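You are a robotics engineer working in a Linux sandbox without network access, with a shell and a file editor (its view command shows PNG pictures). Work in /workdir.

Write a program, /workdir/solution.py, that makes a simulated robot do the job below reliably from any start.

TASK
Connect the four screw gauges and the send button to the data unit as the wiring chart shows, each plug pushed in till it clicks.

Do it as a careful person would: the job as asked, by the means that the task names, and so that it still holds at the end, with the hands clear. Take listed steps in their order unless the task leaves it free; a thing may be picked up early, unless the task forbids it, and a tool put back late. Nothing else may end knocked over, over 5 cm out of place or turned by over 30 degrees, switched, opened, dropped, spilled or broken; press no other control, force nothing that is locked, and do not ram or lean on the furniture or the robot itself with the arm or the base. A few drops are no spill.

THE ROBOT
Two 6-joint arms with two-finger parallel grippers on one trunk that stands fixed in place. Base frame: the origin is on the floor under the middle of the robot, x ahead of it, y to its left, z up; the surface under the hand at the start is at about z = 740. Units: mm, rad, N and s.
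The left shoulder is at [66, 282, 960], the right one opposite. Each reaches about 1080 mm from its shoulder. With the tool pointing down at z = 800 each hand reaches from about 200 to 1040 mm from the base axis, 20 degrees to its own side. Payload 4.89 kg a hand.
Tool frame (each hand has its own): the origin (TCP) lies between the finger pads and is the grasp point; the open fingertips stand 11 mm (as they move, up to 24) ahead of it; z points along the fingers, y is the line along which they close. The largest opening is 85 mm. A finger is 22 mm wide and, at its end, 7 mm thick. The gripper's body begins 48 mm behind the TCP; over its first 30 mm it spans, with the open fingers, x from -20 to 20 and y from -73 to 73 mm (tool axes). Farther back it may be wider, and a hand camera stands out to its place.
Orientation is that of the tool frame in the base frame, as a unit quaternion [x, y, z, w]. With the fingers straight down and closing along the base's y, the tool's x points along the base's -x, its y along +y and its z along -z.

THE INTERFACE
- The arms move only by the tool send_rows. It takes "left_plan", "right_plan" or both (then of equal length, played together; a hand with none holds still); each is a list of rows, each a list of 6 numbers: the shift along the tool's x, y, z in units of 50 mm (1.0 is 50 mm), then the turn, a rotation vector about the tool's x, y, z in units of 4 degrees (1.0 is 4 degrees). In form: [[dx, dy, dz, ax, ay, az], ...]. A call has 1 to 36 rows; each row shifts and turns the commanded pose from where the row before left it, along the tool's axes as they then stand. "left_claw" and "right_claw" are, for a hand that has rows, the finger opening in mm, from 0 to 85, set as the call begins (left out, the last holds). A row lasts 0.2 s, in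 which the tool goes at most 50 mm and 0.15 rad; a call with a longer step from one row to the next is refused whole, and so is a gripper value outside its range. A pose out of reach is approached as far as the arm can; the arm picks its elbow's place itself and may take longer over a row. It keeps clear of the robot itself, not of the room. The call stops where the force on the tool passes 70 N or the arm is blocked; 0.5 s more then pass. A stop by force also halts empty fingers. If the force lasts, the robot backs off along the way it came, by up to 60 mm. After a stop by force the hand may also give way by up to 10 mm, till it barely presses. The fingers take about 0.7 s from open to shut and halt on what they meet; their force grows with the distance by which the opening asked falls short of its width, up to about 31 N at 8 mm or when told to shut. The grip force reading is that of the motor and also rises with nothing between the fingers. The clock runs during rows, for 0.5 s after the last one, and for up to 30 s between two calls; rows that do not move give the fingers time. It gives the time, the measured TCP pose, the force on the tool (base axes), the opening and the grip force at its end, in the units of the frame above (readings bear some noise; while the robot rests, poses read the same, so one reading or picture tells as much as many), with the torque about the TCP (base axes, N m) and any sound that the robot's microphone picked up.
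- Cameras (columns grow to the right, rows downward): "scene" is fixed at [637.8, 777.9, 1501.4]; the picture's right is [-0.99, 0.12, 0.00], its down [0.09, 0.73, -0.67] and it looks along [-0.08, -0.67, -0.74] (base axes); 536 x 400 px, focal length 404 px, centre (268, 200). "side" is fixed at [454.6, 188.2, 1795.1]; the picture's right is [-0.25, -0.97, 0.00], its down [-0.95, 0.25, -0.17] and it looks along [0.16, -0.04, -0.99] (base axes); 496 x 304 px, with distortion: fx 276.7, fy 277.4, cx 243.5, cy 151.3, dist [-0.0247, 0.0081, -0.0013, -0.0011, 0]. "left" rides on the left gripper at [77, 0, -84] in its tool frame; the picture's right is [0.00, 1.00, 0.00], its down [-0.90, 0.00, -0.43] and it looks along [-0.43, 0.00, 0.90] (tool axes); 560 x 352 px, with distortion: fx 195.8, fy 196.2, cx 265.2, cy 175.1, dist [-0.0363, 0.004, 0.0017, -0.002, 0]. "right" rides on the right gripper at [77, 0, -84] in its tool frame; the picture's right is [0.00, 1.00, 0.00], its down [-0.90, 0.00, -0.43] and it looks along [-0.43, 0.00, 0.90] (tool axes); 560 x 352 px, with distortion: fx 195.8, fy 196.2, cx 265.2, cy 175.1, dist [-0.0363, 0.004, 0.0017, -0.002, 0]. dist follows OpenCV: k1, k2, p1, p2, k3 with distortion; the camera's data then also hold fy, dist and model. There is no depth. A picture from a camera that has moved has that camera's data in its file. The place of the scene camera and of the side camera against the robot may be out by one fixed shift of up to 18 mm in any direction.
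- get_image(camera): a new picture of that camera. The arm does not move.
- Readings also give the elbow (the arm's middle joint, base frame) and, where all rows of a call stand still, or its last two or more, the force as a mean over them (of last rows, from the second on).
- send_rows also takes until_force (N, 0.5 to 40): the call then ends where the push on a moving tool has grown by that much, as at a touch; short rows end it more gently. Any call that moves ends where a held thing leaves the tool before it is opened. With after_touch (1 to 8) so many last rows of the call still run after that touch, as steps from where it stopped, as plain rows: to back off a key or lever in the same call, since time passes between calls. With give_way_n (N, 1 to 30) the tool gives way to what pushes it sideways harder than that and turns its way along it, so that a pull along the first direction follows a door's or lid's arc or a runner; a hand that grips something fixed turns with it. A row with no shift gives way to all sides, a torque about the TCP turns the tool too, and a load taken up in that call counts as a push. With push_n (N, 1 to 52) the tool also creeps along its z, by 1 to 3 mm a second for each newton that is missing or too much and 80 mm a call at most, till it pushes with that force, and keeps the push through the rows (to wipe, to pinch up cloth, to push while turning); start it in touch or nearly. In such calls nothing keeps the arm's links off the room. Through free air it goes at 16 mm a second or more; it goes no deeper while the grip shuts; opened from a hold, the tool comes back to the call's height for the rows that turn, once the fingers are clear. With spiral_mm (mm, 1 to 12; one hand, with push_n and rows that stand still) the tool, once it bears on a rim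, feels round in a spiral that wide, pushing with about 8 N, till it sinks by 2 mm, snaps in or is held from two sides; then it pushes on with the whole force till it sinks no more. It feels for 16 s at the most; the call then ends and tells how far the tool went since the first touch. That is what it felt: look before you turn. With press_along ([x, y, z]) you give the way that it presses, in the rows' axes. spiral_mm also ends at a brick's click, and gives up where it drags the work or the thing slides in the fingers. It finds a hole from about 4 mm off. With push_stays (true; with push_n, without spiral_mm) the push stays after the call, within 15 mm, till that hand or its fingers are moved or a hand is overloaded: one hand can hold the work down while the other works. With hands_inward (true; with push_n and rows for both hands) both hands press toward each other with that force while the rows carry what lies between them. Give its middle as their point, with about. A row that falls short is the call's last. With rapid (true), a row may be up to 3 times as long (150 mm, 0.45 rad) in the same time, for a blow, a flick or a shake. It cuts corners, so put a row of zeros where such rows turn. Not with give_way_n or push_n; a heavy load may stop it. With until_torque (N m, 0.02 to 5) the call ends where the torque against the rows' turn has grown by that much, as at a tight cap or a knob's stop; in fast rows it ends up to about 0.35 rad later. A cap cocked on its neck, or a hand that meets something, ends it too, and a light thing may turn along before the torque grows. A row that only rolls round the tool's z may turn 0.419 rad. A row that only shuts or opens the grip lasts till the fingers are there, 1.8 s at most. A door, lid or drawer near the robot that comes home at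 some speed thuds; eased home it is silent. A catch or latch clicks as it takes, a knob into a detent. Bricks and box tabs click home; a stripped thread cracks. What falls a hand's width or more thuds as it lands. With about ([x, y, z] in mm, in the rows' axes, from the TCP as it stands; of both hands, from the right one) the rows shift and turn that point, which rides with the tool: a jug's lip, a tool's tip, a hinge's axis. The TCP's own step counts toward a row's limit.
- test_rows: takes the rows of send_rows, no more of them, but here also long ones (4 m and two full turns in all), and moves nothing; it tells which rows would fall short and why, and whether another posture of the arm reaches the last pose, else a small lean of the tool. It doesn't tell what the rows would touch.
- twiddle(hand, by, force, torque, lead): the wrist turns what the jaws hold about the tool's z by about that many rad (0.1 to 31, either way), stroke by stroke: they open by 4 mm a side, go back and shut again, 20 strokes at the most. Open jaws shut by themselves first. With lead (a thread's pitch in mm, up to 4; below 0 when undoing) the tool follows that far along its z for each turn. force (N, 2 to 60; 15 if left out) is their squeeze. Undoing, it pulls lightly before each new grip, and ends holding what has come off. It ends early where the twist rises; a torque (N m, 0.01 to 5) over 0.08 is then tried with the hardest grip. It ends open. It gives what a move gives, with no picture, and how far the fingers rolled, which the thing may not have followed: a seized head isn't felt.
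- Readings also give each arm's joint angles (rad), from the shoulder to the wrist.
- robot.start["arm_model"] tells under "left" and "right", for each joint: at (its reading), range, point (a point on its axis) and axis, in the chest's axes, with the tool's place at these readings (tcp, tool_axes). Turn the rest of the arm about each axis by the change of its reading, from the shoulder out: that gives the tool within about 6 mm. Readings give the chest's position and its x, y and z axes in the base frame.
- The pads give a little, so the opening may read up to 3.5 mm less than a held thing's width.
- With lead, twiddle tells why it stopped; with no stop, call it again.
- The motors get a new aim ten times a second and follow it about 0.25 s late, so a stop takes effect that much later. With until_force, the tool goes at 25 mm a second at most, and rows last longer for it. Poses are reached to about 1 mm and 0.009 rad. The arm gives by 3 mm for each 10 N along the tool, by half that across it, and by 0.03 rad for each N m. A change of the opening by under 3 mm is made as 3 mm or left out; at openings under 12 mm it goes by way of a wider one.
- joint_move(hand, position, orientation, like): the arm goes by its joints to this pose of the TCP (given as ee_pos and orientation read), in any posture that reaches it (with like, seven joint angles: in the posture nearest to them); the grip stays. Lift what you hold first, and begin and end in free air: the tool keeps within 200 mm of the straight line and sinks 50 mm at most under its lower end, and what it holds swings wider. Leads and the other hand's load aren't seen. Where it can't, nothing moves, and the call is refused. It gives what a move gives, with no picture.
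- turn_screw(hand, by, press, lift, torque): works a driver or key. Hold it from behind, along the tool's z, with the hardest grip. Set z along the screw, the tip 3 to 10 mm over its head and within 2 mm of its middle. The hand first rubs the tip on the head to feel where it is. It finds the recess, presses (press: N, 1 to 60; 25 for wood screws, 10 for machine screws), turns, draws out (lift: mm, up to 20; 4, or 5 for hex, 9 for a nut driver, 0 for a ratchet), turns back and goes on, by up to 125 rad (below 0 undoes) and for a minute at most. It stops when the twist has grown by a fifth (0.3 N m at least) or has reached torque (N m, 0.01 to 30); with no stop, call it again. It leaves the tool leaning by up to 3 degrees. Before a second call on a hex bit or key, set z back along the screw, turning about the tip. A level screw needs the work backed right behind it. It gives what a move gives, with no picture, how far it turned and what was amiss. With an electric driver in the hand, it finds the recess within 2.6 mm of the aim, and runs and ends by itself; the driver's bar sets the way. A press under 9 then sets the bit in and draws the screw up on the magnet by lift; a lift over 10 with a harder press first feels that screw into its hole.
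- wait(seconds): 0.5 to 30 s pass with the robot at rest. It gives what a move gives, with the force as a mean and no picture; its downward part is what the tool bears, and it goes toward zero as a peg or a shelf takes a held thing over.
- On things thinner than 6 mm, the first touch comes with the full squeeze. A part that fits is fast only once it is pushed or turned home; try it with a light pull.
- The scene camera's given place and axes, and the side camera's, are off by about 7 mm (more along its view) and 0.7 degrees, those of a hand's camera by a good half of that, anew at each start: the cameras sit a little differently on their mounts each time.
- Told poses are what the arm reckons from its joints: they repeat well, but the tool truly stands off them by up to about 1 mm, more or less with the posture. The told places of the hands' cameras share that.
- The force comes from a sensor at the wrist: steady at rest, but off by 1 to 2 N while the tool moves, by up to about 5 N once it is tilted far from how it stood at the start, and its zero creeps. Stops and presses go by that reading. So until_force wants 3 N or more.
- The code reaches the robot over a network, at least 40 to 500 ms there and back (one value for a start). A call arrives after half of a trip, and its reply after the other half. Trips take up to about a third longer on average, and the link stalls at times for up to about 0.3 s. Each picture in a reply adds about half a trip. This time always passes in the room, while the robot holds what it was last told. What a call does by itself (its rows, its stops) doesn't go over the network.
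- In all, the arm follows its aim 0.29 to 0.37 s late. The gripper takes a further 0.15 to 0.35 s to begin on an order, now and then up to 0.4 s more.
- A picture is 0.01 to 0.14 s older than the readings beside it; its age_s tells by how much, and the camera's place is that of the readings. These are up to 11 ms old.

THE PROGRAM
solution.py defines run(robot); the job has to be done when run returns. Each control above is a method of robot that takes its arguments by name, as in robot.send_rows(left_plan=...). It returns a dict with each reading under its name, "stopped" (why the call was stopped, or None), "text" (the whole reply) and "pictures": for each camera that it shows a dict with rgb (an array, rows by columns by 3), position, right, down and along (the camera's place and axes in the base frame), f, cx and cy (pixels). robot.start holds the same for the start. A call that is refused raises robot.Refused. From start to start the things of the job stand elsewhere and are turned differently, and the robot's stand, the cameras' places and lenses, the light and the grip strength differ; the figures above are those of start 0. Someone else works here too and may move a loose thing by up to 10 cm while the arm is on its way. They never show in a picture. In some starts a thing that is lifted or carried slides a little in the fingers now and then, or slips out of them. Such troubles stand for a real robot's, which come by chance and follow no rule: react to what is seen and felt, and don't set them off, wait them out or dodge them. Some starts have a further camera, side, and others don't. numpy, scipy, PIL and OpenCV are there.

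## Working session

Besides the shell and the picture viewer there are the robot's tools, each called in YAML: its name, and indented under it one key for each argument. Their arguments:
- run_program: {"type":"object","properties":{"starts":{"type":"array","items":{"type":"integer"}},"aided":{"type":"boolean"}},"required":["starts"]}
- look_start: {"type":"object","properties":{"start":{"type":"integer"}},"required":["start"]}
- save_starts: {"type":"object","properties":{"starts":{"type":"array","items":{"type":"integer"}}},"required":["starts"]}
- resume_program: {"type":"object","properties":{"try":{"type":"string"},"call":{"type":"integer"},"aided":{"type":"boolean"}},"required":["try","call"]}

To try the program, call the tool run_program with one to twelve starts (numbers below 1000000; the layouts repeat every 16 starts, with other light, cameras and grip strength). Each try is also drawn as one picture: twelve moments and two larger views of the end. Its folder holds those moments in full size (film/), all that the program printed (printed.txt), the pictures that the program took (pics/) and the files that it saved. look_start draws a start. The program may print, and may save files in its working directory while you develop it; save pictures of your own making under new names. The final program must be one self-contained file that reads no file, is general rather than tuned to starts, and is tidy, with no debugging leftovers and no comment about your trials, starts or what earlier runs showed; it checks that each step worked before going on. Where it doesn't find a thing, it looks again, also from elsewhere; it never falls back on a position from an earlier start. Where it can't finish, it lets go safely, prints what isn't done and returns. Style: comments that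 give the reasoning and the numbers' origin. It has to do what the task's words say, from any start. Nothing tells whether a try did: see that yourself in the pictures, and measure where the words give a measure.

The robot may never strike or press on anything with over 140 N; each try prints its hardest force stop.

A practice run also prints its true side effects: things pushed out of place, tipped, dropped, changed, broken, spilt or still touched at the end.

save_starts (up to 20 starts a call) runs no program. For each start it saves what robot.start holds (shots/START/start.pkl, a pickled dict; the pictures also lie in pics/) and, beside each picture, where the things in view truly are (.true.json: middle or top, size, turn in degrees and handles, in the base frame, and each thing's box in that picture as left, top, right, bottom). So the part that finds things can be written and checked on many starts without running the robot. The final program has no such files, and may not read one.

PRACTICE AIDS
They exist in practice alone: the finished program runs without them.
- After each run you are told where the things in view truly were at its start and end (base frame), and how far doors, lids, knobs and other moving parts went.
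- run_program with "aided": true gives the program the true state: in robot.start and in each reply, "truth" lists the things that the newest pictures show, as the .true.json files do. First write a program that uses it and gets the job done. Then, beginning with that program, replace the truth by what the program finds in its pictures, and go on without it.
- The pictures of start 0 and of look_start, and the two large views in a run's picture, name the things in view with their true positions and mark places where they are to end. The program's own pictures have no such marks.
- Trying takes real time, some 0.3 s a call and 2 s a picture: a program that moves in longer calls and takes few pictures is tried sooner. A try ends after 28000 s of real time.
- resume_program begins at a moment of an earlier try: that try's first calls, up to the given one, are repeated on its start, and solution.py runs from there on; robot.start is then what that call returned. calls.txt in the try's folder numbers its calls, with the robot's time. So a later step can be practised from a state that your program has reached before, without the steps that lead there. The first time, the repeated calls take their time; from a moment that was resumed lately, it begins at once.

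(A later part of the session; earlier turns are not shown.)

```bash
cd /workdir && cat src/70_job.py
```

```text
# ---------------------------------------------------------------------------
# The job
# ---------------------------------------------------------------------------
GOOD_SIGHT = 0.55            # plugs overlap their outline by 0.65 to 0.95, cords and shadows by under 0.5
LIFT = 20.0                  # a plug lifted this far passes over the other loose ones
MOST_FAILURES = 4            # after so many missed grasps a plug is pulled to a new place by its cord
ROUNDS = 45                  # nine plugs, each perhaps shifted first, and ample retries
PUSH_N = 20.0                # a plug clicks at about 15 N and slides in the fingers at about 33 N
CORD_N = 6.0                 # a seated plug comes out at about 8 N
# A plug jams if it is over 5 degrees off the socket's axis, so steps of 4 cannot miss it.
ROCKING = (-4, 4, -8, 8, -12, 12, -16)
# Hand tilts (yaw, pitch, roll) and distances for measuring the sockets.
MEASURING_VIEWS = ((0, 55, 0, 260), (35, 25, 0, 240), (0, 15, 0, 220), (-35, 25, 0, 240),
                   (0, 35, -30, 220), (0, 35, 30, 220), (0, 40, 0, 190))
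# Shifts of a viewpoint for looking again from elsewhere.
ELSEWHERE = np.array([[0, 0, 0], [-30, 110, 20], [-30, -110, 20], [-80, 0, 50]], float)
OWN_ROW = {"left": "gauges", "right": "unit"}


def from_somewhere(look):
    """The result of look(shift) from the first viewpoint where it works."""
    for shift in ELSEWHERE[:-1]:
        try:
            return look(shift)
        except Trouble as trouble:
            print(f"Looking again, as {trouble}.")
    return look(ELSEWHERE[-1])


class Lost(Trouble):
    """Nothing to work on was seen."""


class Link:
    """One plug's place in the wiring, and how far it has got."""

    def __init__(self, colour, row, index, socket):
        self.colour, self.row, self.index, self.socket = colour, row, index, socket
        self.pose = UPRIGHT.pose(seated(socket))
        self.out = None          # mm that the plug shows short of home; None for an empty socket
        self.home = False
        self.rest = None         # what out read right after the last push
        self.pushes = self.tries = self.shifts = 0
        self.failed = []         # the grasps that did not get hold of the loose plug

    @property
    def empty(self):
        return self.out is None

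    def pushed_home(self):
        self.home, self.out, self.rest = True, 0.0, None
        self.pushes += 1

    def note(self, out, quality):
        """Take in a look at the socket. A plug jumps its last 5 mm as it clicks."""
        if quality > GOOD_SIGHT and out < 14:
            self.out, self.home = out, out < 3.5 and self.pushes > 0
            self.rest = out if self.rest is None else self.rest
        elif quality < 0.42 or not self.home:
            self.out, self.home = None, False

    @property
    def needs_push(self):
        """A tug on its cord can leave a plug a little way out, so each one that looks so is pushed again.

        A reading is up to 2 mm off, but repeats to 0.5 mm.
        """
        if not self.home or self.rest is None:
            return not self.home and not self.empty
        return self.pushes < 4 and (self.out > self.rest + 1.0 or (self.pushes == 1 and self.out > 1.5))

    def __str__(self):
        return f"{self.colour} plug into socket {self.index + 1} from the left of the {self.row}"


class Job:
    def __init__(self, robot):
        self.arms = Arms(robot)
        self.rows, self.links, self.button = {}, [], None
        self.loose, self.cords = [], {}

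    # ----- getting to know the bench -----

    def locate_unit(self, shift):
        self.arms.move({"right": [Frame(shift + [480, -60, 1050], tool_axes(0, 30))],
                        "left": [Frame(shift + [500, 450, 1050], tool_axes(0, 30))]})
        score, self.rows["unit"] = find_unit(self.arms.look("right"))
        if score < 0.72:
            raise Trouble("the data unit was not found")

    def locate_gauges(self, shift):
        unit = self.rows["unit"]
        pose = aim_camera(unit.to_base([0, 350, 0]), 260, tool_axes(unit.yaw, 40), 18)
        self.arms.move({"left": [pose.shifted(shift)], "right": [self.lookout("right").shifted(shift)]})
        score, self.rows["gauges"] = find_gauges(self.arms.look("left"), unit)
        if score < 0.7:
            raise Trouble("the gauges were not found")

    def measuring_look(self, shift, yaw, pitch, roll, distance):
        """One picture of each hand's own row of sockets; both hands tilt alike, so they keep apart."""
        paths = {}
        for hand, aside, extra in (("left", 20, 20), ("right", -10, 0)):
            row = self.rows[OWN_ROW[hand]]
            pose = aim_camera(row.to_base([0, aside, 0]), distance + extra, tool_axes(row.yaw + yaw, pitch, roll), 18)
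            paths[hand] = [pose.shifted(shift / 3)]
        self.arms.move(paths)
        return {hand: self.arms.look(hand) for hand in HANDS}

    def measure_rows(self, shift):
        looks = [self.measuring_look(shift, *tilt) for tilt in MEASURING_VIEWS]
        for hand, name in OWN_ROW.items():
            self.arms.mount[hand], rows = calibrate([look[hand] for look in looks], self.rows)
            self.rows[name] = rows[name]
        return looks[-1]

    def read_wiring(self, shift, close):
        unit = self.rows["unit"]
        if shift.any():
            close = self.measuring_look(shift, *MEASURING_VIEWS[-1])
        self.arms.move({"right": [Frame(unit.to_base(shift + [-110, -50, 330]), tool_axes(unit.yaw, 58))],
                        "left": [self.lookout("left").shifted(shift)]})
        view = self.arms.look("right")
        score, chart = find_chart(view, unit)
        if score < 0.8:
            raise Trouble("the wiring chart was not found")
        wiring = read_chart(view, chart, gauge_labels(close["left"], self.rows["gauges"]),
                            unit_labels(close["right"], unit))
        self.links = [Link(colour, name, index, self.rows[name].shifted(self.rows[name].axes @ ROW_SOCKETS[name][index]))
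                      for colour, name, index in wiring]

    def locate_button(self, shift):
        self.arms.move({hand: [self.lookout(hand).shifted(shift)] for hand in HANDS})
        view, unit = self.arms.look("right"), self.rows["unit"]
        self.button = find_button(view, colour_maps(view, unit), unit)

    def prepare(self):
        from_somewhere(self.locate_unit)
        from_somewhere(self.locate_gauges)
        close = from_somewhere(self.measure_rows)
        from_somewhere(lambda shift: self.read_wiring(shift, close))
        from_somewhere(self.locate_button)

    @property
    def bench(self):
        return np.mean([row.origin[2] for row in self.rows.values()]) - SOCKET_HEIGHT

    def fixed(self, but=None):
        """The things that stand fast: the fixtures and the plugs in the sockets."""
        return fixture_boxes(self.rows) + [self.button] + [
            box for link in self.links if not link.empty and link is not but
            for box in plug_boxes(seated(link.socket, link.out))]

    def lookout(self, hand):
        """From here a hand's camera sees its half of the bench, from the sockets to the front edge."""
        row = self.rows[OWN_ROW[hand]]
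        return Frame(row.to_base([-100, 40 if hand == "left" else -50, 190]), tool_axes(row.yaw))

    def survey(self, shift):
        """Check the plugs in the sockets and find the loose ones."""
        self.arms.move({hand: [self.lookout(hand).shifted(shift)] for hand in HANDS}, dict.fromkeys(HANDS, 85))
        unit = self.rows["unit"]
        views = {hand: self.arms.look(hand) for hand in HANDS}
        maps = {hand: colour_maps(view, unit) for hand, view in views.items()}
        for hand, link in itertools.product(HANDS, self.links):
            if link.tries and link.row == OWN_ROW[hand] and not shift.any():
                link.note(*fit_seated_plug(views[hand], maps[hand], link.colour, link.socket))
        wanted = [link.colour for link in self.links if link.empty]
        found, cords = [], []
        for hand, view in views.items():
            bench_only = without_boxes(view, maps[hand], self.fixed())
            found += find_plugs(view, bench_only, unit, set(wanted))
            cords.append(find_cords(view, bench_only, unit))
        self.cords = {colour: np.concatenate([seen[colour] for seen in cords]) for colour in COLOURS}
        self.loose = []
        # The two views overlap; of two sightings of a plug, the nearer and clearer one counts.
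        for plug in sorted(found, key=lambda p: p.distance / 1000 - p.quality):
            same = [p for p in self.loose if p.colour == plug.colour]
            if (plug.quality > GOOD_SIGHT and len(same) < wanted.count(plug.colour)
                    and all(np.linalg.norm(p.frame.origin - plug.frame.origin) > 15 for p in same)):
                self.loose.append(plug)
        for plug in self.loose:
            plug.link = self.link_for(plug)

    def link_for(self, plug):
        """A lead's ends keep their sides: the one farther left goes to the socket farther left."""
        links = sorted((link for link in self.links if link.colour == plug.colour and link.empty),
                       key=lambda link: link.socket.origin[1])
        ends = sorted((p for p in self.loose if p.colour == plug.colour), key=lambda p: p.frame.origin[1])
        if len(ends) == len(links):
            return links[ends.index(plug)]
        return links[-1] if plug.frame.axes[1, 0] > 0 else links[0]

    # ----- choosing the next step -----

    def in_the_way(self, plug):
        """All that the hand must not touch while it handles this plug."""
        return self.fixed() + [box for other in self.loose if other is not plug for box in plug_boxes(other.frame)]

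    def anchors(self, colour):
        """The fixed ends of a lead: its seated plugs, or for a lead with one plug the button's case."""
        links = [link for link in self.links if link.colour == colour]
        return [seated(link.socket) for link in links if not link.empty] + [self.button.frame] * (len(links) == 1)

    def outlook(self, changes=()):
        places = {**{plug: plug.frame for plug in self.loose}, **dict(changes)}
        anchors = {colour: self.anchors(colour) for colour in COLOURS}
        return Outlook(places, anchors, self.cords, self.fixed(), self.rows["unit"])

    def grasp_for(self, plug, grasps, *poses):
        """The first usable grasp, and one that has not failed on this plug if there is one."""
        return first_usable(sorted(grasps, key=plug.link.failed.count), plug.frame, self.in_the_way(plug), *poses)

    def free_spots(self, plug, start, grasp):
        """The places, nearest first, to which the plug can be shifted and where it can be taken firmly."""
        unit, fixed, boxes = self.rows["unit"], self.fixed(), self.in_the_way(plug)
        lifted = withdrawn(grasp.pose(start), LIFT)
        # A plug that points back at the robot is beyond the wrist's roll, so it is turned crosswise.
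        turned = lying(*start.origin[:2], np.clip(start.yaw, -110, 110), self.bench)
        shifts = grid(np.arange(-165, 31, 15), np.arange(-75, 76, 25), 0).reshape(-1, 3) @ unit.axes.T
        for shift in sorted(shifts, key=np.linalg.norm):
            spot = turned.shifted(shift)
            if (unit.to_local(spot.origin)[0] > -250          # 40 mm short of the bench's edge
                    and hands_for(grasp.pose(start), grasp.pose(spot))
                    and all(cord_course(spot, end, 60)[1] < CORD_LENGTH[plug.colour] for end in self.anchors(plug.colour))
                    and all(box.distance(spot.to_base(PLUG_AXIS)) > 10 for box in boxes)
                    and UPRIGHT.fits(spot, boxes, 6) and grasp.fits(spot, boxes, 4)
                    and all(clearance(lifted.shifted(part * shift), PLUG_WIDTH, fixed) > 2 for part in (0.2, 0.45, 0.7))):
                yield spot

    def try_to_shift(self, plug, cost):
        """Lay the plug somewhere else if that makes the rest of the job clearly cheaper than cost."""
        grasp = self.grasp_for(plug, FIRM_GRASPS + LIGHT_GRASPS)
        if grasp is None or len(plug.link.failed) >= MOST_FAILURES:
            return False
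        # Far shifts drag the cord over other things, so 100 mm count as half a covered plug.
        costs = {spot: self.outlook({plug: spot}).best_order()[0] + np.linalg.norm(spot.origin - plug.frame.origin) / 200
                 for spot in self.free_spots(plug, plug.frame, grasp)}
        # Each further shift of the same plug has to promise more.
        if min(costs.values(), default=cost) > cost - min(0.3 + 0.4 * plug.link.shifts, 1.5):
            return False
        self.shift(plug, grasp, min(costs, key=costs.get))
        return True

    def try_to_pull(self, link, plug=None):
        """Draw a plug that is hemmed in, or not seen at all, into the open by its cord."""
        boxes, anchors = self.in_the_way(None), self.anchors(link.colour)
        foreign = np.concatenate([self.cords[colour] for colour in COLOURS if colour != link.colour])
        start = anchors[0] if anchors else link.socket

        def away(piece):
            """Roughly the way from the plug to this piece of its cord."""
            return piece.origin - plug.frame.origin if plug else start.origin - piece.origin

        pieces = sorted(straight_pieces(self.cords[link.colour], self.bench),
                        key=lambda piece: np.linalg.norm(away(piece)) * (1 if plug else -1))
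        for piece in pieces:
            # A cord comes down to the bench within 130 mm of a seated plug.
            if (all(np.linalg.norm(piece.origin - end.origin) > 130 for end in anchors)
                    and not nearness(foreign, piece, 0, 22) and first_usable([CORD_GRASP], piece, boxes)):
                along = piece.axes[:, 0] * np.sign(piece.axes[:, 0] @ away(piece))
                inward = np.clip(-170 - self.rows["unit"].to_local(piece.origin)[0], -60, 60)
                self.pull(link, piece, 60 * along * (along[0] < 0.5) + inward * self.rows["unit"].axes[:, 0])
                return True
        return False

    def step(self, looked_around):
        """Do the one thing that is best done next."""
        for link in self.links:
            if link.needs_push:
                return self.push_again(link)
        cost, order = self.outlook().best_order()
        plugs = [plug for plug, _ in order]
        hindered = [plug for plug, hindrance in order if hindrance > 0.7 * COVERED]
        beside = [plug for plug in plugs if plug not in hindered
                  and any(np.linalg.norm(plug.frame.origin - other.frame.origin) < 70 for other in hindered)]
        stuck = [plug for plug in plugs if len(plug.link.failed) >= MOST_FAILURES
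                 or not first_usable(FIRM_GRASPS + LIGHT_GRASPS, plug.frame, self.fixed())]
        if (any(self.try_to_shift(plug, cost) for plug in hindered + beside)
                or any(self.try_to_pull(plug.link, plug) for plug in stuck)):
            return None
        # A plug that keeps failing waits until the others have changed the lie of the cords.
        for plug in sorted(plugs, key=lambda p: p.link.tries // 2):
            grasp = self.grasp_for(plug, FIRM_GRASPS, plug.link.pose)
            if grasp:
                return self.connect(plug, grasp)
        seen = {plug.link: plug for plug in plugs}
        if looked_around and any(self.try_to_pull(link, seen.get(link)) for link in self.links if link.empty):
            return None
        raise Lost("no plug shows that can be taken")

    # ----- handling plugs -----

    def approach(self, poses, opening):
        """Take a hand that reaches all the poses to just above the first, and the other one well aside."""
        middle = np.mean([row.origin[1] for row in self.rows.values()])
        hands = hands_for(*poses)
        if not hands:
            raise Trouble("neither hand reaches that far")
        hand = hands[0] if poses[-1].origin[1] > middle else hands[-1]
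        other = HANDS[hand == "left"]
        rest, sides = self.lookout(other), [pose.origin[1] for pose in poses]
        y = max(rest.origin[1], max(sides) + 400) if other == "left" else min(rest.origin[1], min(sides) - 400)
        parked = Frame([min(rest.origin[0], 600), y, rest.origin[2] + 30], rest.axes)
        self.arms.move({hand: [withdrawn(poses[0], HOVER)], other: [parked]}, {hand: opening})
        return hand

    def look_closely(self, hand, plug):
        """Measure the plug anew from just above it; it may have been moved in the meantime."""
        view = self.arms.look(hand)
        maps = without_boxes(view, colour_maps(view, self.rows["unit"]), self.fixed())
        fresh = fit_lying_plug(view, maps, plug.colour, plug.frame.origin, self.bench, [plug.frame.yaw])
        if fresh.quality < GOOD_SIGHT or np.linalg.norm(fresh.frame.origin - plug.frame.origin) > 10:
            raise Trouble(f"the {plug.colour} plug is not where it was seen")
        plug.frame, plug.quality = fresh.frame, fresh.quality

    def holds_plug(self, hand):
        """A plug reads 16 mm, or up to 19 mm if held by its edges; with a cord beside it, over 20 mm."""
        return 14.8 < self.arms.opening(hand) < 19.3

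    def close_on_plug(self, hand, grasp):
        """Shut the fingers; True if they hold the plug alone, and as square as that grasp can."""
        self.arms.grip(hand, 0)
        return self.holds_plug(hand) and self.arms.opening(hand) < 17.2 + abs(grasp.roll) / 10

    def pick(self, hand, plug, grasp):
        """Grip the plug; returns the tool's pose in the plug's frame."""
        self.look_closely(hand, plug)
        plug.link.failed.append(grasp)
        self.arms.move({hand: [withdrawn(grasp.pose(plug.frame), 24)]})
        for tips in (0.5,) if grasp.steep else (1.5, CORD_CLEAR):
            pose = grasp.pose(plug.frame, tips)
            if self.arms.feel(hand, [pose], 4, step=2.0):
                if tips + self.arms.tool(hand).origin[2] - pose.origin[2] > CORD_CLEAR + 2:
                    raise Trouble(f"the fingers met something on top of the {plug.colour} plug")
                self.arms.move({hand: [withdrawn(self.arms.tool(hand), 1.2)]})
            if self.close_on_plug(hand, grasp):
                plug.link.failed.clear()
                # The pads turn the plug square to themselves, which stands it on its edge.
                rise = PLUG_HALF[2] * (np.sqrt(2) * np.sin(np.radians(45 + abs(grasp.roll))) - 1)
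                square = Frame(plug.frame.origin + rise * UP, plug.frame.axes @ turn("x", grasp.roll))
                return square.relative(self.arms.tool(hand))
            self.arms.grip(hand, grasp.opening)
        raise Trouble(f"the fingers did not close on the {plug.colour} plug alone")

    def carry(self, hand, path, force=CORD_N):
        """Take the held plug along these tool poses, without pulling on a cord."""
        stopped = self.arms.feel(hand, path, force, step=5.0)
        if not self.holds_plug(hand):
            raise Trouble("the plug slipped out of the fingers")
        if stopped:
            raise Trouble("the plug or its cord met something on the way")

    def lower(self, hand, height):
        """Bring the tool down to that height, or until the plug in it rests on something."""
        tool = self.arms.tool(hand)
        self.arms.feel(hand, [tool.shifted((height - tool.origin[2]) * UP)], 4, step=3.0)

    def let_go(self, hand):
        self.arms.grip(hand, max(self.arms.opening(hand) + 6, UPRIGHT.opening))
        self.arms.move({hand: [withdrawn(self.arms.tool(hand), HOVER)]}, step=20.0)

    def shift(self, plug, grasp, spot):
        """Lay the plug on that spot."""
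        plug.link.shifts += 1
        hand = self.approach([grasp.pose(plug.frame), grasp.pose(spot)], grasp.opening)
        try:
            self.pick(hand, plug, grasp)
            start = self.arms.tool(hand)
            goal = spot.carrying(plug.frame.relative(start))
            try:
                self.carry(hand, [withdrawn(start, LIFT), goal.shifted(LIFT * UP)])
            finally:
                self.lower(hand, start.origin[2] + 0.5)
        finally:
            self.let_go(hand)

    def pull(self, link, piece, shift):
        """Pinch this piece of a cord and move it by shift, as far as it follows lightly."""
        link.failed.clear()
        pose = CORD_GRASP.pose(piece, 0.5)
        hand = self.approach([pose], CORD_GRASP.opening)
        try:
            if self.arms.feel(hand, [pose], 4, step=3.0):
                self.arms.move({hand: [withdrawn(self.arms.tool(hand), 1.2)]})
            self.arms.grip(hand, 0)
            if not 1.5 < self.arms.opening(hand) < 7:
                raise Trouble(f"the fingers did not close on the {link.colour} cord alone")
            lifted = withdrawn(self.arms.tool(hand), LIFT)
            self.arms.feel(hand, [lifted, lifted.shifted(shift)], CORD_N, step=5.0)
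            self.lower(hand, pose.origin[2] + 2)
        finally:
            self.let_go(hand)

    def held(self, hand, hold):
        """Where the plug in this hand is."""
        return self.arms.tool(hand).carrying(hold.relative(Frame(np.zeros(3), np.eye(3))))

    def push(self, hand, link, rows, **how):
        along = self.arms.tool(hand).axes.T @ link.socket.axes[:, 0]
        self.arms.send(**{hand + "_plan": [STILL] * rows}, push_n=PUSH_N, press_along=along.tolist(), **how)
        return self.arms.clicked

    def push_and_rock(self, hand, hold, link):
        """Push the plug straight in; if it sticks, rock it about its pin under the push. True on the click."""
        if self.push(hand, link, 10):
            return True
        start = self.held(hand, hold)
        pin = np.array([PLUG_HALF[0] + PIN[link.colour] - 3, 0, 0])
        fixed = self.fixed(but=link)
        for angle in ROCKING:
            axes = start.axes @ turn("y", angle)
            now, home = (Frame(plug.to_base(pin) - axes @ pin, axes).carrying(hold)
                         for plug in (self.held(hand, hold), seated(link.socket)))
            if self.holds_plug(hand) and clearance(home, PLUG_WIDTH, fixed) > 1:
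                self.arms.move({hand: [now]})
                if self.arms.clicked or self.push(hand, link, 4):
                    return True
        return False

    def back_out(self, hand, link, distance):
        self.arms.move({hand: [self.arms.tool(hand).shifted(-distance * link.socket.axes[:, 0])]}, step=5.0)

    def insert(self, hand, hold, link):
        """The socket's funnel takes the pin from 2.5 mm off; from farther it has to be felt for."""
        before = seated(link.socket, PIN[link.colour] + 7).carrying(hold)
        self.arms.feel(hand, [before], CORD_N, step=5.0)
        clicked = self.push_and_rock(hand, hold, link)
        if not clicked and self.holds_plug(hand):
            self.back_out(hand, link, 15)
            self.arms.move({hand: [before]}, step=5.0)
            clicked = self.push(hand, link, 3, spiral_mm=7) or self.push_and_rock(hand, hold, link)
        if not clicked:
            self.back_out(hand, link, 25)
            raise Trouble(f"the {link.colour} plug did not click")
        # The click may have come at the very end of a push; one more makes sure of the full depth.
        self.push(hand, link, 3)
        link.pushed_home()

    def put_down(self, hand, hold, plug):
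        """Lay the held plug on the nearest place where it can be taken up afresh."""
        here = self.held(hand, hold)
        below = lying(*here.origin[:2], here.yaw, self.bench)
        spot = next(self.free_spots(plug, below, UPRIGHT), below)
        self.arms.feel(hand, [spot.shifted(here.origin - below.origin).carrying(hold)], CORD_N, step=4.0)
        self.lower(hand, spot.carrying(hold).origin[2] + 1)

    def connect(self, plug, grasp):
        link = plug.link
        link.tries += 1
        hand = self.approach([grasp.pose(plug.frame), link.pose], grasp.opening)
        hold = None
        try:
            hold = self.pick(hand, plug, grasp)
            # The plug rises along the fingers, toward its cord, and passes just over the seated ones.
            above = seated(link.socket, 40).shifted(30 * UP).carrying(hold)
            # A cord that has caught on something may need a little more pull at the next tries.
            self.carry(hand, [withdrawn(self.arms.tool(hand), 70), above], CORD_N + 3 * min(link.tries - 1, 3))
            self.insert(hand, hold, link)
        finally:
            if hold and link.empty and self.holds_plug(hand):
                self.put_down(hand, hold, plug)
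            self.let_go(hand)

    def push_again(self, link):
        """Take hold of a plug that stands out of its socket and push it home."""
        link.tries += 1
        plug = Plug(link.colour, seated(link.socket, max(link.out, 0)))
        pose = UPRIGHT.pose(plug.frame)
        hand = self.approach([pose], UPRIGHT.opening + 4)
        hold = plug.frame.relative(pose)
        try:
            if self.arms.feel(hand, [pose], 4, step=3.0) or not self.close_on_plug(hand, UPRIGHT):
                raise Trouble(f"the fingers did not get round the {link.colour} plug")
            if link.home or self.push_and_rock(hand, hold, link):
                self.push(hand, link, 5)
                link.pushed_home()
            else:
                self.back_out(hand, link, 30)
                link.out = None
                self.put_down(hand, hold, plug)
        finally:
            self.let_go(hand)

    def clear_hands(self):
        """Let go with any hand that is still down among the things, and raise it."""
        for hand in HANDS:
            if self.arms.tool(hand).origin[2] < self.bench + 65:
                self.let_go(hand)

    def work(self):
        self.prepare()
        lost = 0
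        for _ in range(ROUNDS):
            try:
                self.clear_hands()
                self.survey(ELSEWHERE[lost % len(ELSEWHERE)])
                if all(link.home and not link.needs_push for link in self.links):
                    return
                self.step(looked_around=lost >= len(ELSEWHERE))
                lost = 0
            except Trouble as trouble:
                print(f"Trying again, as {trouble}.")
                lost = lost + 1 if isinstance(trouble, Lost) else 0
                if lost > len(ELSEWHERE):
                    raise


def run(robot):
    job = Job(robot)
    try:
        job.work()
    except (Trouble, robot.Refused) as trouble:
        print("Stopped:", trouble)
    for link in job.links:
        if not link.home:
            print("Not done:", link)
```

```bash
cd /workdir && cat src/20_fixtures.py src/22_sockets.py src/24_calibrate.py src/30_chart.py
```

```text
# ---------------------------------------------------------------------------
# Finding the data unit, the gauges and their sockets
# ---------------------------------------------------------------------------
# A row of sockets has its own frame: the origin in the middle of the row, x into the
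# sockets, y along the row and z up.
UNIT_SOCKETS = grid(0, UNIT_PITCH * np.arange(2, -3, -1), 0).reshape(-1, 3)
GAUGE_SOCKETS = grid(0, GAUGE_PITCH * np.arange(1.5, -2, -1), 0).reshape(-1, 3)


def search_pattern(view, image, points, pattern, frames):
    """The best of many level poses (x, y, z, yaw) of a pattern of brightnesses, and its score."""
    best = (-1.0, None)
    frames = frames.reshape(-1, 4)
    for yaw in np.unique(frames[:, 3]):
        origins = frames[frames[:, 3] == yaw, :3]
        scores = correlation(view.sample(image, origins[:, None] + points @ turn("z", yaw).T), pattern)
        if scores.max() > best[0]:
            best = (scores.max(), np.append(origins[scores.argmax()], yaw))
    return best


def around(pose, spans, steps):
    return grid(*[p + np.arange(-s, s + 1e-6, d) for p, s, d in zip(pose, spans, steps)])


def find_unit(view):
    """The data unit's row of sockets, by its blue face with five rings and five labels."""
    light = [(0, y, z) for y in UNIT_SOCKETS[:, 1] for z in (0, 24, 38)]
    light += [(-15, y, -SOCKET_HEIGHT) for y in (-90, -45, 0, 45, 90)]       # the bench in front
    light += [(0, y, z - SOCKET_HEIGHT) for y in (-135, 135) for z in (10,)]  # and beside it
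    dark = [(0, y, z) for y in UNIT_PITCH * np.arange(-2.5, 3) for z in (-32, -16, 0, 12)]
    dark += [(0, y, 31) for y in UNIT_PITCH * np.arange(-0.5, 3)]
    dark += [(0, y, z) for y in UNIT_SOCKETS[:, 1] for z in (-25, 50)]
    points = np.array(light + dark, float)
    pattern = np.r_[np.ones(len(light)), np.zeros(len(dark))]
    red, blue = view.rgb[..., 0], view.rgb[..., 2]
    image = view.without_hand(cv2.GaussianBlur(np.minimum((red + 5) / (blue + 5), 1.1), (0, 0), 1.0))
    level = NOMINAL_BENCH + SOCKET_HEIGHT
    anywhere = grid(np.arange(500, 1100, 8), np.arange(-500, 500, 6), level, np.arange(-18, 19, 6))
    _, pose = search_pattern(view, image, points, pattern, anywhere)
    score, pose = search_pattern(view, image, points, pattern, around(pose, (12, 9, 0, 6), (2, 1.5, 1, 1)))
    return score, Frame(pose[:3], turn("z", pose[3]))


def ring_template(scale):
    """A socket from the front: a dark hole, a grey collar and a light ring of 19 mm."""
    reach = int(7.5 / scale)
    radius = np.hypot(*np.mgrid[-reach:reach + 1, -reach:reach + 1]) * scale
    return cv2.GaussianBlur(np.interp(radius, [2.5, 3.5, 4.5, 5.5], [0, 0.45, 0.55, 1]).astype(np.float32),
                            (0, 0), 1.0 / scale)


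def peak(scores):
    """The highest score and its (row, column), between the cells by a parabola."""
    at = np.array(np.unravel_index(np.argmax(scores), scores.shape))
    if (at == 0).any() or (at == np.array(scores.shape) - 1).any():
        return 0.0, at
    r, c = at
    lines = (scores[r - 1:r + 2, c], scores[r, c - 1:c + 2])
    return scores[r, c], at + [0.5 * (a - d) / min(a - 2 * b + d, -1e-9) for a, b, d in lines]


def spot_sockets(view, row, sockets, slack):
    """{index: pixel} of the sockets that show within slack mm of where the row puts them."""
    scale = 0.5
    template = ring_template(scale)
    image = view.without_hand(view.rgb[..., 1])
    reach = int(slack / scale) + len(template) // 2
    steps = np.arange(-reach, reach + 1) * scale
    found = {}
    for index, socket in enumerate(sockets):
        sight = row.to_base(socket) - view.camera.origin
        distance = np.linalg.norm(sight)
        # Far or grazing views leave too few pixels on the hole.
        if (sight @ row.axes[:, 0]) / distance ** 2 * view.focal[0] < 0.3:
            continue
        patch = view.sample(image, row.to_base(socket + grid(0, steps, steps)[0]))
        if np.isnan(patch).any():
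            continue
        score, at = peak(cv2.matchTemplate(patch, template, cv2.TM_CCOEFF_NORMED))
        if score > 0.7:
            y, z = (at + len(template) // 2 - reach) * scale
            found[index] = view.project(row.to_base(socket + [0, y, z]))
    return found


def find_gauges(view, unit):
    """The gauges' row of sockets, by four dark holes in light rings, somewhere beside the unit."""
    circle = np.array([(0, np.cos(a), np.sin(a)) for a in np.arange(8) * np.pi / 4])
    spots = np.concatenate([1.0 * circle[::2], 7.5 * circle])
    points = (GAUGE_SOCKETS[:, None] + spots).reshape(-1, 3)
    pattern = np.tile(np.r_[np.zeros(4), np.ones(8)], len(GAUGE_SOCKETS))
    image = view.without_hand(cv2.GaussianBlur(view.rgb[..., 1], (0, 0), 0.8))
    guess = np.append(unit.to_base([0, 330, 0]), unit.yaw)
    _, pose = search_pattern(view, image, points, pattern, around(guess, (40, 120, 0, 8), (2.5, 2.5, 1, 2)))
    score, pose = search_pattern(view, image, points, pattern, around(pose, (4, 4, 0, 2), (1, 1, 1, 0.5)))
    return score, Frame(pose[:3], turn("z", pose[3]))


ROW_SOCKETS = {"unit": UNIT_SOCKETS, "gauges": GAUGE_SOCKETS}


def calibrate(views, rows):
    """One hand camera's true mounting and the rows' poses, from pictures taken at different tilts.

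    A camera sits up to 9 mm and half a degree off its told place, far more than a socket
    forgives. That offset turns with the hand while the sockets stay, which tells them apart.
    """
    guess = np.concatenate([np.zeros(6)] + [np.append(row.origin, row.yaw) for row in rows.values()])
    spread = np.array([5, 5, 5, 0.01, 0.01, 0.01] + [20, 20, 20, 5] * len(rows))

    def place(values):
        for view in views:
            view.remount(values[:6])
        return {name: Frame(pose[:3], turn("z", pose[3])) for name, pose in zip(rows, values[6:].reshape(-1, 4))}

    def misfit(values):
        placed = place(values)
        errors = [view.project(placed[name].to_base(ROW_SOCKETS[name][index])) - pixel
                  for view, name, index, pixel in spotted]
        return np.concatenate(errors + [0.3 * (values - guess) / spread])

    values = guess
    for slack in (14, 5):
        spotted = [(view, name, index, pixel) for name, row in place(values).items() for view in views
                   for index, pixel in spot_sockets(view, row, ROW_SOCKETS[name], slack).items()]
        fit = least_squares(misfit, values, loss="soft_l1", f_scale=0.5, x_scale="jac")
        values = fit.x
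    if len(spotted) < 3 * len(views) or np.median(np.abs(fit.fun)) > 0.4:
        raise Trouble("the sockets were not seen well enough to measure them")
    return values[:6], place(values)


# ---------------------------------------------------------------------------
# Reading the wiring chart
# ---------------------------------------------------------------------------
# The chart is an A3 sheet leaning back on a stand. Each of its five lines holds a name,
# a drawn lead and a blue box with the unit's socket; places are mm from the sheet's middle.
CHART_HEIGHT, CHART_LEAN = 206.0, 30.0
CHART_LINES = 78.0 - 48.0 * np.arange(5)
CHART_NAME, CHART_PLUG, CHART_PORT = 131.0, -96.0, -152.0
# The inks of the drawn leads, as a share of the paper's red, green and blue.
INKS = {"red": (0.85, 0.25, 0.27), "blue": (0.27, 0.45, 0.9), "yellow": (1.0, 0.85, 0.22),
        "white": (1.03, 1.03, 1.06), "black": (0.2, 0.2, 0.22)}
COLOURS = tuple(INKS)


def find_chart(view, unit):
    """The sheet's frame, by its column of blue boxes on light paper, and the match's score."""
    light = [(0, y, z) for y in (-185, -152, -119, 0, 131) for z in CHART_LINES - 24]
    light += [(0, y, z) for y in (-202, 200) for z in CHART_LINES]
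    light += [(0, y, z + dz) for y in (-45, 10) for z in CHART_LINES for dz in (-13, 13)]
    light += [(0, y, z) for y in (-190, -95, 0, 95, 190) for z in (106, 143)]
    dark = [(0, y, z + dz) for y in (-189, -116) for z in CHART_LINES for dz in (-11, 0, 11)]
    dark += [(0, y, z + dz) for y in (-175, -129) for z in CHART_LINES for dz in (-13, 13)]
    points = np.array(light + dark, float) @ turn("y", CHART_LEAN).T
    pattern = np.r_[np.ones(len(light)), np.zeros(len(dark))]
    grey = view.rgb.min(axis=2)
    pose = np.append(unit.to_base([300, 0, CHART_HEIGHT - SOCKET_HEIGHT]), unit.yaw)
    for blur, spans, steps in ((1.5, (180, 400, 0, 40), (8, 8, 1, 5)), (0.8, (12, 12, 4, 6), (2, 2, 2, 1.5))):
        image = view.without_hand(cv2.GaussianBlur(grey, (0, 0), blur))
        score, pose = search_pattern(view, image, points, pattern, around(pose, spans, steps))
    return score, Frame(pose[:3], turn("z", pose[3]) @ turn("y", CHART_LEAN))


def cut_out(view, frame, y, z, half_width, half_height, scale):
    """An upright grey picture of a piece of a flat face, at scale mm a pixel."""
    across = np.arange(-int(half_width / scale), int(half_width / scale) + 1) * scale
    down = np.arange(-int(half_height / scale), int(half_height / scale) + 1) * scale
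    points = frame.to_base(grid(0, y - across, z - down)[0].transpose(1, 0, 2))
    patch = view.sample(view.without_hand(view.rgb[..., 1]), points)
    if np.isnan(patch).any():
        raise Trouble("a piece of lettering is out of view")
    return patch


def match_lettering(labels, view, chart, column, half_width, sizes, sign):
    """For each label the chart's line that bears the same lettering in that column."""
    scores = np.zeros((len(labels), len(CHART_LINES)))
    for (i, label), (j, z), size in itertools.product(enumerate(labels), enumerate(CHART_LINES), sizes):
        box = sign * cut_out(view, chart, column, z, half_width, 22, 0.5 * size)
        if box.shape[0] >= label.shape[0] and box.shape[1] >= label.shape[1]:
            fit = cv2.matchTemplate(box, cv2.GaussianBlur(label, (0, 0), 1.0), cv2.TM_CCOEFF_NORMED)
            scores[i, j] = max(scores[i, j], fit.max())
    _, lines = linear_sum_assignment(-scores)
    if (scores.argmax(axis=1) != lines).any() or scores.max(axis=1).min() < 0.5:
        raise Trouble("the chart's lettering does not match the labels clearly")
    return lines


def read_chart(view, chart, gauge_labels, unit_labels):
    """The wiring as a list of (colour, row name, index of the socket in that row).

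    The chart's words are compared with the labels on the gauges and on the unit, which are
    set in the same type, about 2.2 and 1.6 to 2 times smaller.
    """
    spot = grid(0, [-4, 0, 4], [-3, 0, 3]).reshape(-1, 3)
    inks = [view.sample(view.rgb, chart.to_base(spot + [0, CHART_PLUG, z])).mean(axis=0)
            / view.sample(view.rgb, chart.to_base(spot + [0, -20, z - 24])).mean(axis=0) for z in CHART_LINES]
    misfit = np.linalg.norm(np.array(inks)[:, None] - np.array(list(INKS.values())), axis=2)
    if not np.isfinite(misfit).all() or len(set(misfit.argmin(axis=1))) < len(COLOURS):
        raise Trouble("the colours on the chart are unclear")
    colours = [COLOURS[k] for k in misfit.argmin(axis=1)]
    names = match_lettering(gauge_labels, view, chart, CHART_NAME, 64, np.arange(2.0, 2.45, 0.05), 1)
    ports = match_lettering(unit_labels, view, chart, CHART_PORT, 42, np.arange(1.4, 2.15, 0.05), -1)
    return ([(colours[line], "gauges", index) for index, line in enumerate(names)]
            + [(colours[line], "unit", index) for index, line in enumerate(ports)])


def gauge_labels(view, row):
    return [cut_out(view, row, y, 25, 24, 6, 0.5) for y in GAUGE_SOCKETS[:, 1]]


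def unit_labels(view, row):
    return [cut_out(view, row, y, 31, 10, 9.5, 0.5) for y in UNIT_SOCKETS[:, 1]]
```

```bash
cd /workdir && cat src/40_plugs.py; cat hooks.py inject.py lg.sh st.py
```

```text
# ---------------------------------------------------------------------------
# Finding plugs
# ---------------------------------------------------------------------------
# A plug's frame has its origin in the middle of the body and x along the pin.
PLUG_HALF = np.array([14.0, 8.0, 8.0])
CORD_EXIT = 27.0                     # the sleeve ends this far behind the body's middle
PIN = {colour: 14.0 if colour == "black" else 10.0 for colour in COLOURS}


def circle(x, radius):
    angles = np.arange(10) * np.pi / 5
    return np.column_stack([np.full(10, x), radius * np.cos(angles), radius * np.sin(angles)])


# Convex pieces of a plug: the body with its rounded corners, the sleeve, the cord's first bit.
PLUG_PIECES = (np.concatenate([grid(*[[-h, h] for h in PLUG_HALF - 1.5 * (1 - np.eye(3)[k])]).reshape(-1, 3)
                               for k in range(3)]),
               np.concatenate([circle(-14, 5.8), circle(-CORD_EXIT, 3.5)]),
               np.concatenate([circle(-CORD_EXIT, 2.3), circle(-34, 2.3)]))
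PLUG_BACK = (PLUG_PIECES[0][PLUG_PIECES[0][:, 2] > 0],)


def ramp(value, low, high):
    return np.clip((value - low) / (high - low), 0, 1)


def colour_maps(view, unit):
    """For each lead's colour, how far each pixel shows it (0 to 1; NaN on the hand).

    Exposure and colour cast change from picture to picture, so colours are taken as shares
    of the bench's colour: red 1.5/0.5/0.5, blue 0.6/0.8/1.5, yellow 1.8/1.5/0.5, white 1.4
    to 1.9 in all three, black 0.5.
    """
    bench = unit.to_base(grid(np.arange(-260, -20, 8), np.arange(-300, 600, 8), -SOCKET_HEIGHT))
    seen = view.sample(view.without_hand(view.rgb), bench).reshape(-1, 3)
    seen = seen[np.isfinite(seen).all(axis=1)]
    if len(seen) < 50:
        raise Trouble("the bench is out of view")
    share = view.rgb / np.maximum(np.median(seen, axis=0), 1)
    r, g, b = np.moveaxis(share, 2, 0)
    high, low = share.max(axis=2), share.min(axis=2)
    # White and black are told by brightness, against the bench's own light and shade nearby.
    shade = cv2.medianBlur(np.clip(g * 100, 80, 130).astype(np.uint8), 71) / 100
    neutral = 1 - ramp((high - low) / (high + 0.1), 0.25, 0.4)
    yellow = ramp((np.minimum(r, g) - b) / (high + 0.15), 0.15, 0.5)
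    maps = {"red": ramp((r - np.maximum(g, b)) / (high + 0.15), 0.15, 0.5) * (1 - yellow),
            "blue": ramp((b - np.maximum(r, g)) / (high + 0.15), 0.12, 0.36) * ramp(b, 0.55, 0.8),
            "yellow": yellow,
            "white": ramp(low / shade, 1.08, 1.33) * neutral,
            "black": (1 - ramp(high / shade, 0.55, 0.8)) * neutral}
    hand = view.hand_mask() > 0
    return {colour: np.where(hand, np.nan, image).astype(np.float32) for colour, image in maps.items()}


def inside(outline, pixels):
    """How far (px) pixels lie inside the convex outline of some projected points."""
    sides = ConvexHull(outline, qhull_options="QJ").equations
    return -(pixels @ sides[:, :2].T + sides[:, 2]).max(axis=1)


def silhouette(view, frame, pixels, pieces):
    """How far a plug in that frame covers each pixel, with the lens's soft edge."""
    depth = np.max([inside(view.project(frame.to_base(piece)), pixels) for piece in pieces], axis=0)
    return 0.5 + 0.5 * np.tanh(depth / 1.1)


class Sighting:
    """The pixels round one supposed plug, to which its pose is fitted."""

    def __init__(self, view, maps, colour, middle, reach=36.0):
        self.view, self.colour = view, colour
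        box = view.project(middle + grid([-reach, reach], [-reach, reach], [-10, 10]).reshape(-1, 3))
        size = view.rgb.shape[1::-1]
        low, high = np.clip(box.min(axis=0), 0, size).astype(int), np.clip(box.max(axis=0), 0, size).astype(int)
        pixels = grid(np.arange(low[0], high[0]), np.arange(low[1], high[1])).reshape(-1, 2)
        ray = middle - view.camera.origin
        pixels = pixels[np.linalg.norm(pixels - view.project(middle), axis=1)
                        < 1.15 * reach * view.focal[0] / (ray @ view.camera.axes[:, 2])]
        columns, rows = pixels.T.astype(int)
        self.shown = maps[colour][rows, columns]
        # Shadows pass for black, so black does not count as something that hides a plug.
        self.foreign = np.max([maps[c][rows, columns] for c in COLOURS if c not in (colour, "black")], axis=0)
        seen = np.isfinite(self.shown)
        self.pixels, self.shown, self.foreign = pixels[seen], self.shown[seen], self.foreign[seen]

    def expected(self, frame):
        """How far each pixel should show the colour. A white plug's sides may be as grey as the bench."""
        whole = silhouette(self.view, frame, self.pixels, PLUG_PIECES)
        if self.colour != "white":
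            return whole
        return np.clip(self.shown, silhouette(self.view, frame, self.pixels, PLUG_BACK + PLUG_PIECES[1:]), whole)

    def misfit(self, frame):
        # Where another lead shows, the plug may well lie under it.
        return (self.expected(frame) - self.shown) * (1 - self.foreign)

    def fit(self, pose, start, spread):
        """The values near start for which the frame pose(values) fits best."""
        start = np.array(start, float)
        return least_squares(lambda x: np.r_[self.misfit(pose(x)), (x - start) / spread], start,
                             x_scale=spread, diff_step=None, max_nfev=25, ftol=1e-4).x

    def quality(self, frame):
        """The overlap (0 to 1) of the body with the colour on it and closely round it."""
        depth = inside(self.view.project(frame.to_base(PLUG_PIECES[0])), self.pixels)
        per_mm = self.view.focal[0] / self.view.camera.to_local(frame.origin)[2]
        weight = (depth > -6 * per_mm) * (1 - self.foreign)
        model = self.expected(frame)
        either = max((weight * np.maximum(model, self.shown)).sum(), 300 * per_mm ** 2)
        return (weight * np.minimum(model, self.shown)).sum() / either


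class Plug:
    """A loose plug as seen on the bench."""

    def __init__(self, colour, frame, quality=1.0, distance=0.0):
        self.colour, self.frame, self.quality, self.distance = colour, frame, quality, distance
        self.under = set()       # the colours of the cords that lie on top of it
        self.link = None         # its place in the wiring


def lying(x, y, yaw, bench):
    return Frame([x, y, bench + PLUG_HALF[2]], turn("z", yaw))


def fit_lying_plug(view, maps, colour, middle, bench, headings):
    """The plug that lies near middle, tried from each of the rough headings."""
    sighting = Sighting(view, maps, colour, middle)
    if len(sighting.pixels) < 100:
        return Plug(colour, lying(*middle[:2], 0, bench), 0.0)

    def cost(values):
        return (sighting.misfit(lying(*values, bench)) ** 2).sum()

    starts = sorted(([*middle[:2], heading] for heading in headings), key=cost)
    # The body alone looks the same from both ends; only the sleeve tells them apart.
    opposite = [start for start in starts if np.cos(np.radians(start[2] - starts[0][2])) < -0.8]
    fits = [sighting.fit(lambda v: lying(*v, bench), start, [10, 10, 40]) for start in starts[:1] + opposite[:1]]
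    frame = lying(*min(fits, key=cost), bench)
    plug = Plug(colour, frame, sighting.quality(frame), np.linalg.norm(frame.origin - view.camera.origin))
    # A cord across the plug's back hides a fifth of it or more.
    back = frame.to_base(grid(np.arange(-11, 12, 2), np.arange(-5, 6, 2), PLUG_HALF[2]))
    plug.under = {c for c in COLOURS if c != colour and np.nan_to_num(view.sample(maps[c], back)).mean() > 0.1}
    return plug


# The part of the bench that is searched, in the unit's frame; the bench ends 290 mm before the unit.
BENCH_GRID = grid(np.arange(-296, 60, 2.0), np.arange(-420, 720, 2.0), -SOCKET_HEIGHT)[:, :, 0]


def without_boxes(view, maps, boxes):
    """The colour maps with NaN where these known things show."""
    mask = np.zeros(view.rgb.shape[:2], np.uint8)
    for box in boxes:
        corners = box.corners()
        if (view.camera.to_local(corners)[:, 2] > 20).all():
            cv2.fillConvexPoly(mask, cv2.convexHull(np.round(view.project(corners)).astype(np.int32)), 1)
    return {colour: np.where(mask, np.nan, image).astype(np.float32) for colour, image in maps.items()}


def find_plugs(view, maps, unit, colours):
    """The plugs of these colours that lie on the bench: patches of colour thicker than a cord."""
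    bench = unit.origin[2] - SOCKET_HEIGHT
    points = unit.to_base(BENCH_GRID + [0, 0, PLUG_HALF[2]])
    near = np.linalg.norm(points - view.camera.origin, axis=-1) < 490
    disc = (np.hypot(*np.mgrid[-5:6, -5:6]) < 4.6).astype(np.float32)
    plugs = []
    for colour in colours:
        top = np.nan_to_num(view.sample(maps[colour], points))
        thickness = cv2.GaussianBlur(cv2.filter2D(top, -1, disc / disc.sum()), (0, 0), 1.5)
        peaks = (thickness == ndimage.maximum_filter(thickness, 15)) & (thickness > 0.42) & near
        # Anything that fills 44 mm square is bigger than a plug.
        peaks &= cv2.blur(top, (22, 22)) < 0.62
        for middle in points[peaks][np.argsort(-thickness[peaks])[:5]]:
            plugs.append(fit_lying_plug(view, maps, colour, middle, bench, range(0, 360, 20)))
    return plugs


def find_cords(view, maps, unit):
    """For each colour, the points of the bench that its lead covers."""
    points = unit.to_base(BENCH_GRID + [0, 0, 3])
    near = np.linalg.norm(points - view.camera.origin, axis=-1) < 420
    return {colour: points[near & (np.nan_to_num(view.sample(maps[colour], points)) > 0.6)] for colour in COLOURS}


def find_button(view, maps, unit):
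    """The send button's case: the one yellow patch that is far bigger than a plug."""
    points = unit.to_base(BENCH_GRID + [0, 0, 25])
    yellow = (np.nan_to_num(view.sample(maps["yellow"], points)) > 0.5).astype(np.uint8)
    # Closing fills in the black cap; opening wipes out the yellow lead.
    solid = cv2.morphologyEx(yellow, cv2.MORPH_CLOSE, np.ones((19, 19), np.uint8))
    solid = cv2.morphologyEx(solid, cv2.MORPH_OPEN, np.ones((21, 21), np.uint8))
    solid &= np.linalg.norm(points - view.camera.origin, axis=-1) < 490
    labels, count = ndimage.label(solid)
    if not count:
        raise Trouble("the send button is not in view")
    middle = points[labels == 1 + np.argmax(ndimage.sum(yellow, labels, range(1, count + 1)))].mean(axis=0)
    return Box(Frame(middle, unit.axes), [-38, -38, -25], [38, 38, 40])


def seated(socket, out=0.0, roll=0.0):
    """A plug in this socket, out mm short of home; at home its body is 1 mm from the face."""
    return Frame(socket.to_base([-PLUG_HALF[0] - 1 - out, 0, 0]), socket.axes @ turn("x", roll))


def fit_seated_plug(view, maps, colour, socket):
    """How far (mm) the plug in this socket stands out from home, and how well it shows there."""
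    sighting = Sighting(view, maps, colour, seated(socket, 4).origin, 30)
    if len(sighting.pixels) < 100:
        return 0.0, 0.0
    values = sighting.fit(lambda v: seated(socket, *v), [2, 0], [10, 20])
    return values[0], sighting.quality(seated(socket, *values))


# ===== DEV HOOKS =====
import pickle as _pk, time as _time
np.set_printoptions(precision=1, suppress=True, linewidth=250)
_LOG = open('log.txt', 'w')
_VIEWS = []
_G = {}
def _log(*a):
    print('%6.1f' % _G['job'].arms.state['t'] if 'job' in _G else '', *a, file=_LOG, flush=True)
_print = print
def print(*a, **k):
    _print(*a, **k)
    if 'file' not in k: _log('PRINT', *a)
def _true(state, colour):
    t = state.get('truth') or []
    if isinstance(t, dict): t = t.get('things', [])
    return [x for x in t if x['name'] == colour + ' plug']
def _wrap(cls, name, before=None, after=None):
    f = getattr(cls, name)
    def g(self, *a, **k):
        if before: before(self, *a, **k)
        r = f(self, *a, **k)
        if after: after(self, r, *a, **k)
        return r
    setattr(cls, name, g)
def _look(self, hand):
    rep = self.robot.get_image(camera=hand); p = rep['pictures'][hand]
    v = View(p, self.tool(hand), self.opening(hand), self.mount[hand])
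    q = dict(p); q['rgb'] = cv2.imencode('.png', np.asarray(p['rgb']))[1]
    _VIEWS.append(dict(hand=hand, pic=q, origin=v.tool.origin, axes=v.tool.axes, opening=v.opening, t=self.state['t'],
                       tag=_G.get('tag'), truth=rep.get('truth'), home=[l.home for l in _G['job'].links]))
    _G['last'] = rep
    _log('   look', len(_VIEWS) - 1, hand, _G.get('tag'))
    return v
Arms.look = _look
def _sent(self, r, **k):
    hands = [h for h in HANDS if h + '_plan' in k]
    if r or self.state.get('heard') or len(hands) == 1:
        h = hands[0]
        _log('     send', h, len(k[h + '_plan']), {a: b for a, b in k.items() if 'plan' not in a and a != 'press_along'}, self.tool(h).origin,
             'F', np.array(self.state[h + '_wrist_force']), 'w %.1f' % self.opening(h), 'g', self.state[h + '_gripper_force'],
             ('HEARD ' + str(self.state.get('heard'))) if self.state.get('heard') else '', (r or '')[:110],
             [l for l in self.state['text'].split('\n') if 'went since' in l] or '')
_wrap(Arms, 'send', after=_sent)
def _tag(t):
    def f(self, *a, **k):
        _G['job'] = self; _G['tag'] = t
    return f
def _P(p): return '%s(%.0f,%.0f,%.0f q%.2f%s)' % (p.colour, *_G['job'].rows['unit'].to_local(p.frame.origin)[:2], p.frame.yaw, p.quality, ' under ' + ','.join(p.under) if p.under else '')
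_wrap(Job, '__init__', after=lambda self, r, *a: _tag('prep')(self))
_wrap(Job, 'prepare', after=lambda self, r: _log('rows', [(n, f.origin, round(f.yaw, 2)) for n, f in self.rows.items()], 'mount', [m[:3] for m in self.arms.mount.values()],
      'button', self.rows['unit'].to_local(self.button.frame.origin), [(l.colour, l.row[0], l.index) for l in self.links]))
_wrap(Job, 'survey', before=_tag('survey'), after=lambda self, r, *a: _log('SURVEY', ' '.join(_P(p) for p in self.loose), '||', ' '.join(_G.pop('hm', []))))
_wrap(Link, 'note', after=lambda l, _, *r: _G.setdefault('hm', []).append('%s%s:%.1f/%.0f%s' % (l.colour[:3], l.row[0], r[0], r[1] * 100, '' if l.home else '!')))
_wrap(Job, 'shift', before=lambda self, p, g, s: _log('SHIFT', _P(p), tuple(g), 'to', self.rows['unit'].to_local(s.origin)[:2]))
_wrap(Job, 'connect', before=lambda self, p, g: _log('CONNECT', _P(p), p.link.row, p.link.index, tuple(g)))
def _err(self, p):
    T = _true(_G['last'], p.colour)
    if not T: return ''
    c = p.frame.to_base([0 if p.colour == 'black' else -2, 0, 0])
    t = min(T, key=lambda t: np.linalg.norm(t['centre'] - c))
    return 'err %s tilt %s' % (c - t['centre'], t.get('tilt'))
_wrap(Job, 'look_closely', before=_tag('hover'), after=lambda self, r, h, p: _log('   close', _P(p), _err(self, p)))
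def _held(self, hand, hold, link):
    _G['tag'] = 'held'; self.arms.look(hand)
    p = Plug(link.colour, self.held(hand, hold)); _log('   held', _err(self, p))
_wrap(Job, 'insert', before=_held)
_wrap(Job, 'push_again', before=lambda self, l: _log('PUSH AGAIN', l, l.out))
_wrap(Job, 'put_down', before=lambda self, *a: _log('PUT DOWN'))
_wrap(Job, 'push', after=lambda self, r, *a, **k: _G.__setitem__('pushes', _G.get('pushes', 0) + 1))
_wrap(Job, 'shift', before=lambda self, *a: _G.__setitem__('shifts', _G.get('shifts', 0) + 1))
def _order(self, **k):
    c, o = self.outlook().best_order()
    _log('   order %.1f' % c, ' '.join('%s%s:%.1f' % (p.colour[:3], p.link.row[0], h) for p, h in o))
_wrap(Job, 'step', before=_order)
_wrap(Job, 'pull', before=lambda self, l, p, s: _log('PULL', l.colour, self.rows['unit'].to_local(p.origin)[:2], round(p.yaw), s))
_run = run
def run(robot):
    try:
        _run(robot)
    finally:
        j = _G['job']
        _pk.dump(dict(views=_VIEWS, mount=j.arms.mount, rows={n: (f.origin, f.axes) for n, f in j.rows.items()},
                      button=j.button.frame.origin if j.button else None,
                      links=[(l.colour, l.row, l.index) for l in j.links]), open('views.pkl', 'wb'))
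        _print('t', j.arms.state['t'], 'pics', len(_VIEWS), 'pushes', _G.get('pushes'), 'shifts', _G.get('shifts'), 'tries', [l.tries for l in j.links], 'cpu %.0f' % _time.process_time())
"""append to solution.py a prepare() that restores a run's calibration and the seated links at a time"""
from dev import *
R=Run(sys.argv[1]);t=float(sys.argv[2])
home=[m for m in R.meta if m['t']<=t+0.05][-1]['home']
open('solution.py','a').write(f'''
def _prep(self):
    self.rows={{n:Frame(*f) for n,f in { {n:(f.origin.tolist(),f.axes.tolist()) for n,f in R.rows.items()} }.items()}}
    self.arms.mount={{h:np.array(m) for h,m in { {h:m.tolist() for h,m in R.d['mount'].items()} }.items()}}
    self.links=[Link(c,n,i,Frame(self.rows[n].to_base(ROW_SOCKETS[n][i]),self.rows[n].axes)) for c,n,i in {[(c,n,int(i)) for c,n,i in R.d['links']]}]
    self.button=Box(Frame({R.d['button'].tolist()},self.rows['unit'].axes),[-38,-38,-25],[38,38,40])
    for l,h in zip(self.links,{[bool(h) for h in home]}):
        if h: l.tries=1;l.pushed_home()
Job.prepare=_prep
''')
L=[l for l in open(f'runs/{sys.argv[1]}/calls.txt')]
print(*[l[:90] for l in L if f' {t:.1f}' in l or f'={t:.1f}' in l][:4],sep='\n')
#!/bin/bash
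# brief log
grep -v "   look \|     send" runs/$1/log.txt | grep -v "^ *[0-9.]* rows" | sed 's/ q0\./ q/g; s/yellow/yl/g; s/white/wh/g; s/black/bk/g; s/blue/bu/g; s/  */ /g' | cut -c1-${2:-230}
import re,sys,glob,numpy as np
np.set_printoptions(precision=1,suppress=True,linewidth=200)
H=[]
for f in sorted(sum([glob.glob(f'runs/{r}_start*/log.txt') for r in sys.argv[1:]],[])):
    last=None;con=''
    for l in open(f):
        if 'CONNECT' in l: con=l.strip()
        m=re.search(r'(close|held) .*err \[(.*)\] tilt (\d+)',l)
        if m:
            e=np.array(m[2].split(),float)
            if m[1]=='close': last=(e,int(m[3]))
            else:
                H.append([*e,int(m[3])])
                if np.abs(e[1:]).max()>2.2 or abs(e[0])>4 or int(m[3])<86: print(f[5:-8],con[:70],'| close',last,'held',e,m[3])
        if 'HEARD' in l and 'snap' not in l: print(f[5:-8],re.sub(' +',' ',l.strip())[:170])
H=np.array(H);print(len(H),H.mean(0),H.std(0))
```

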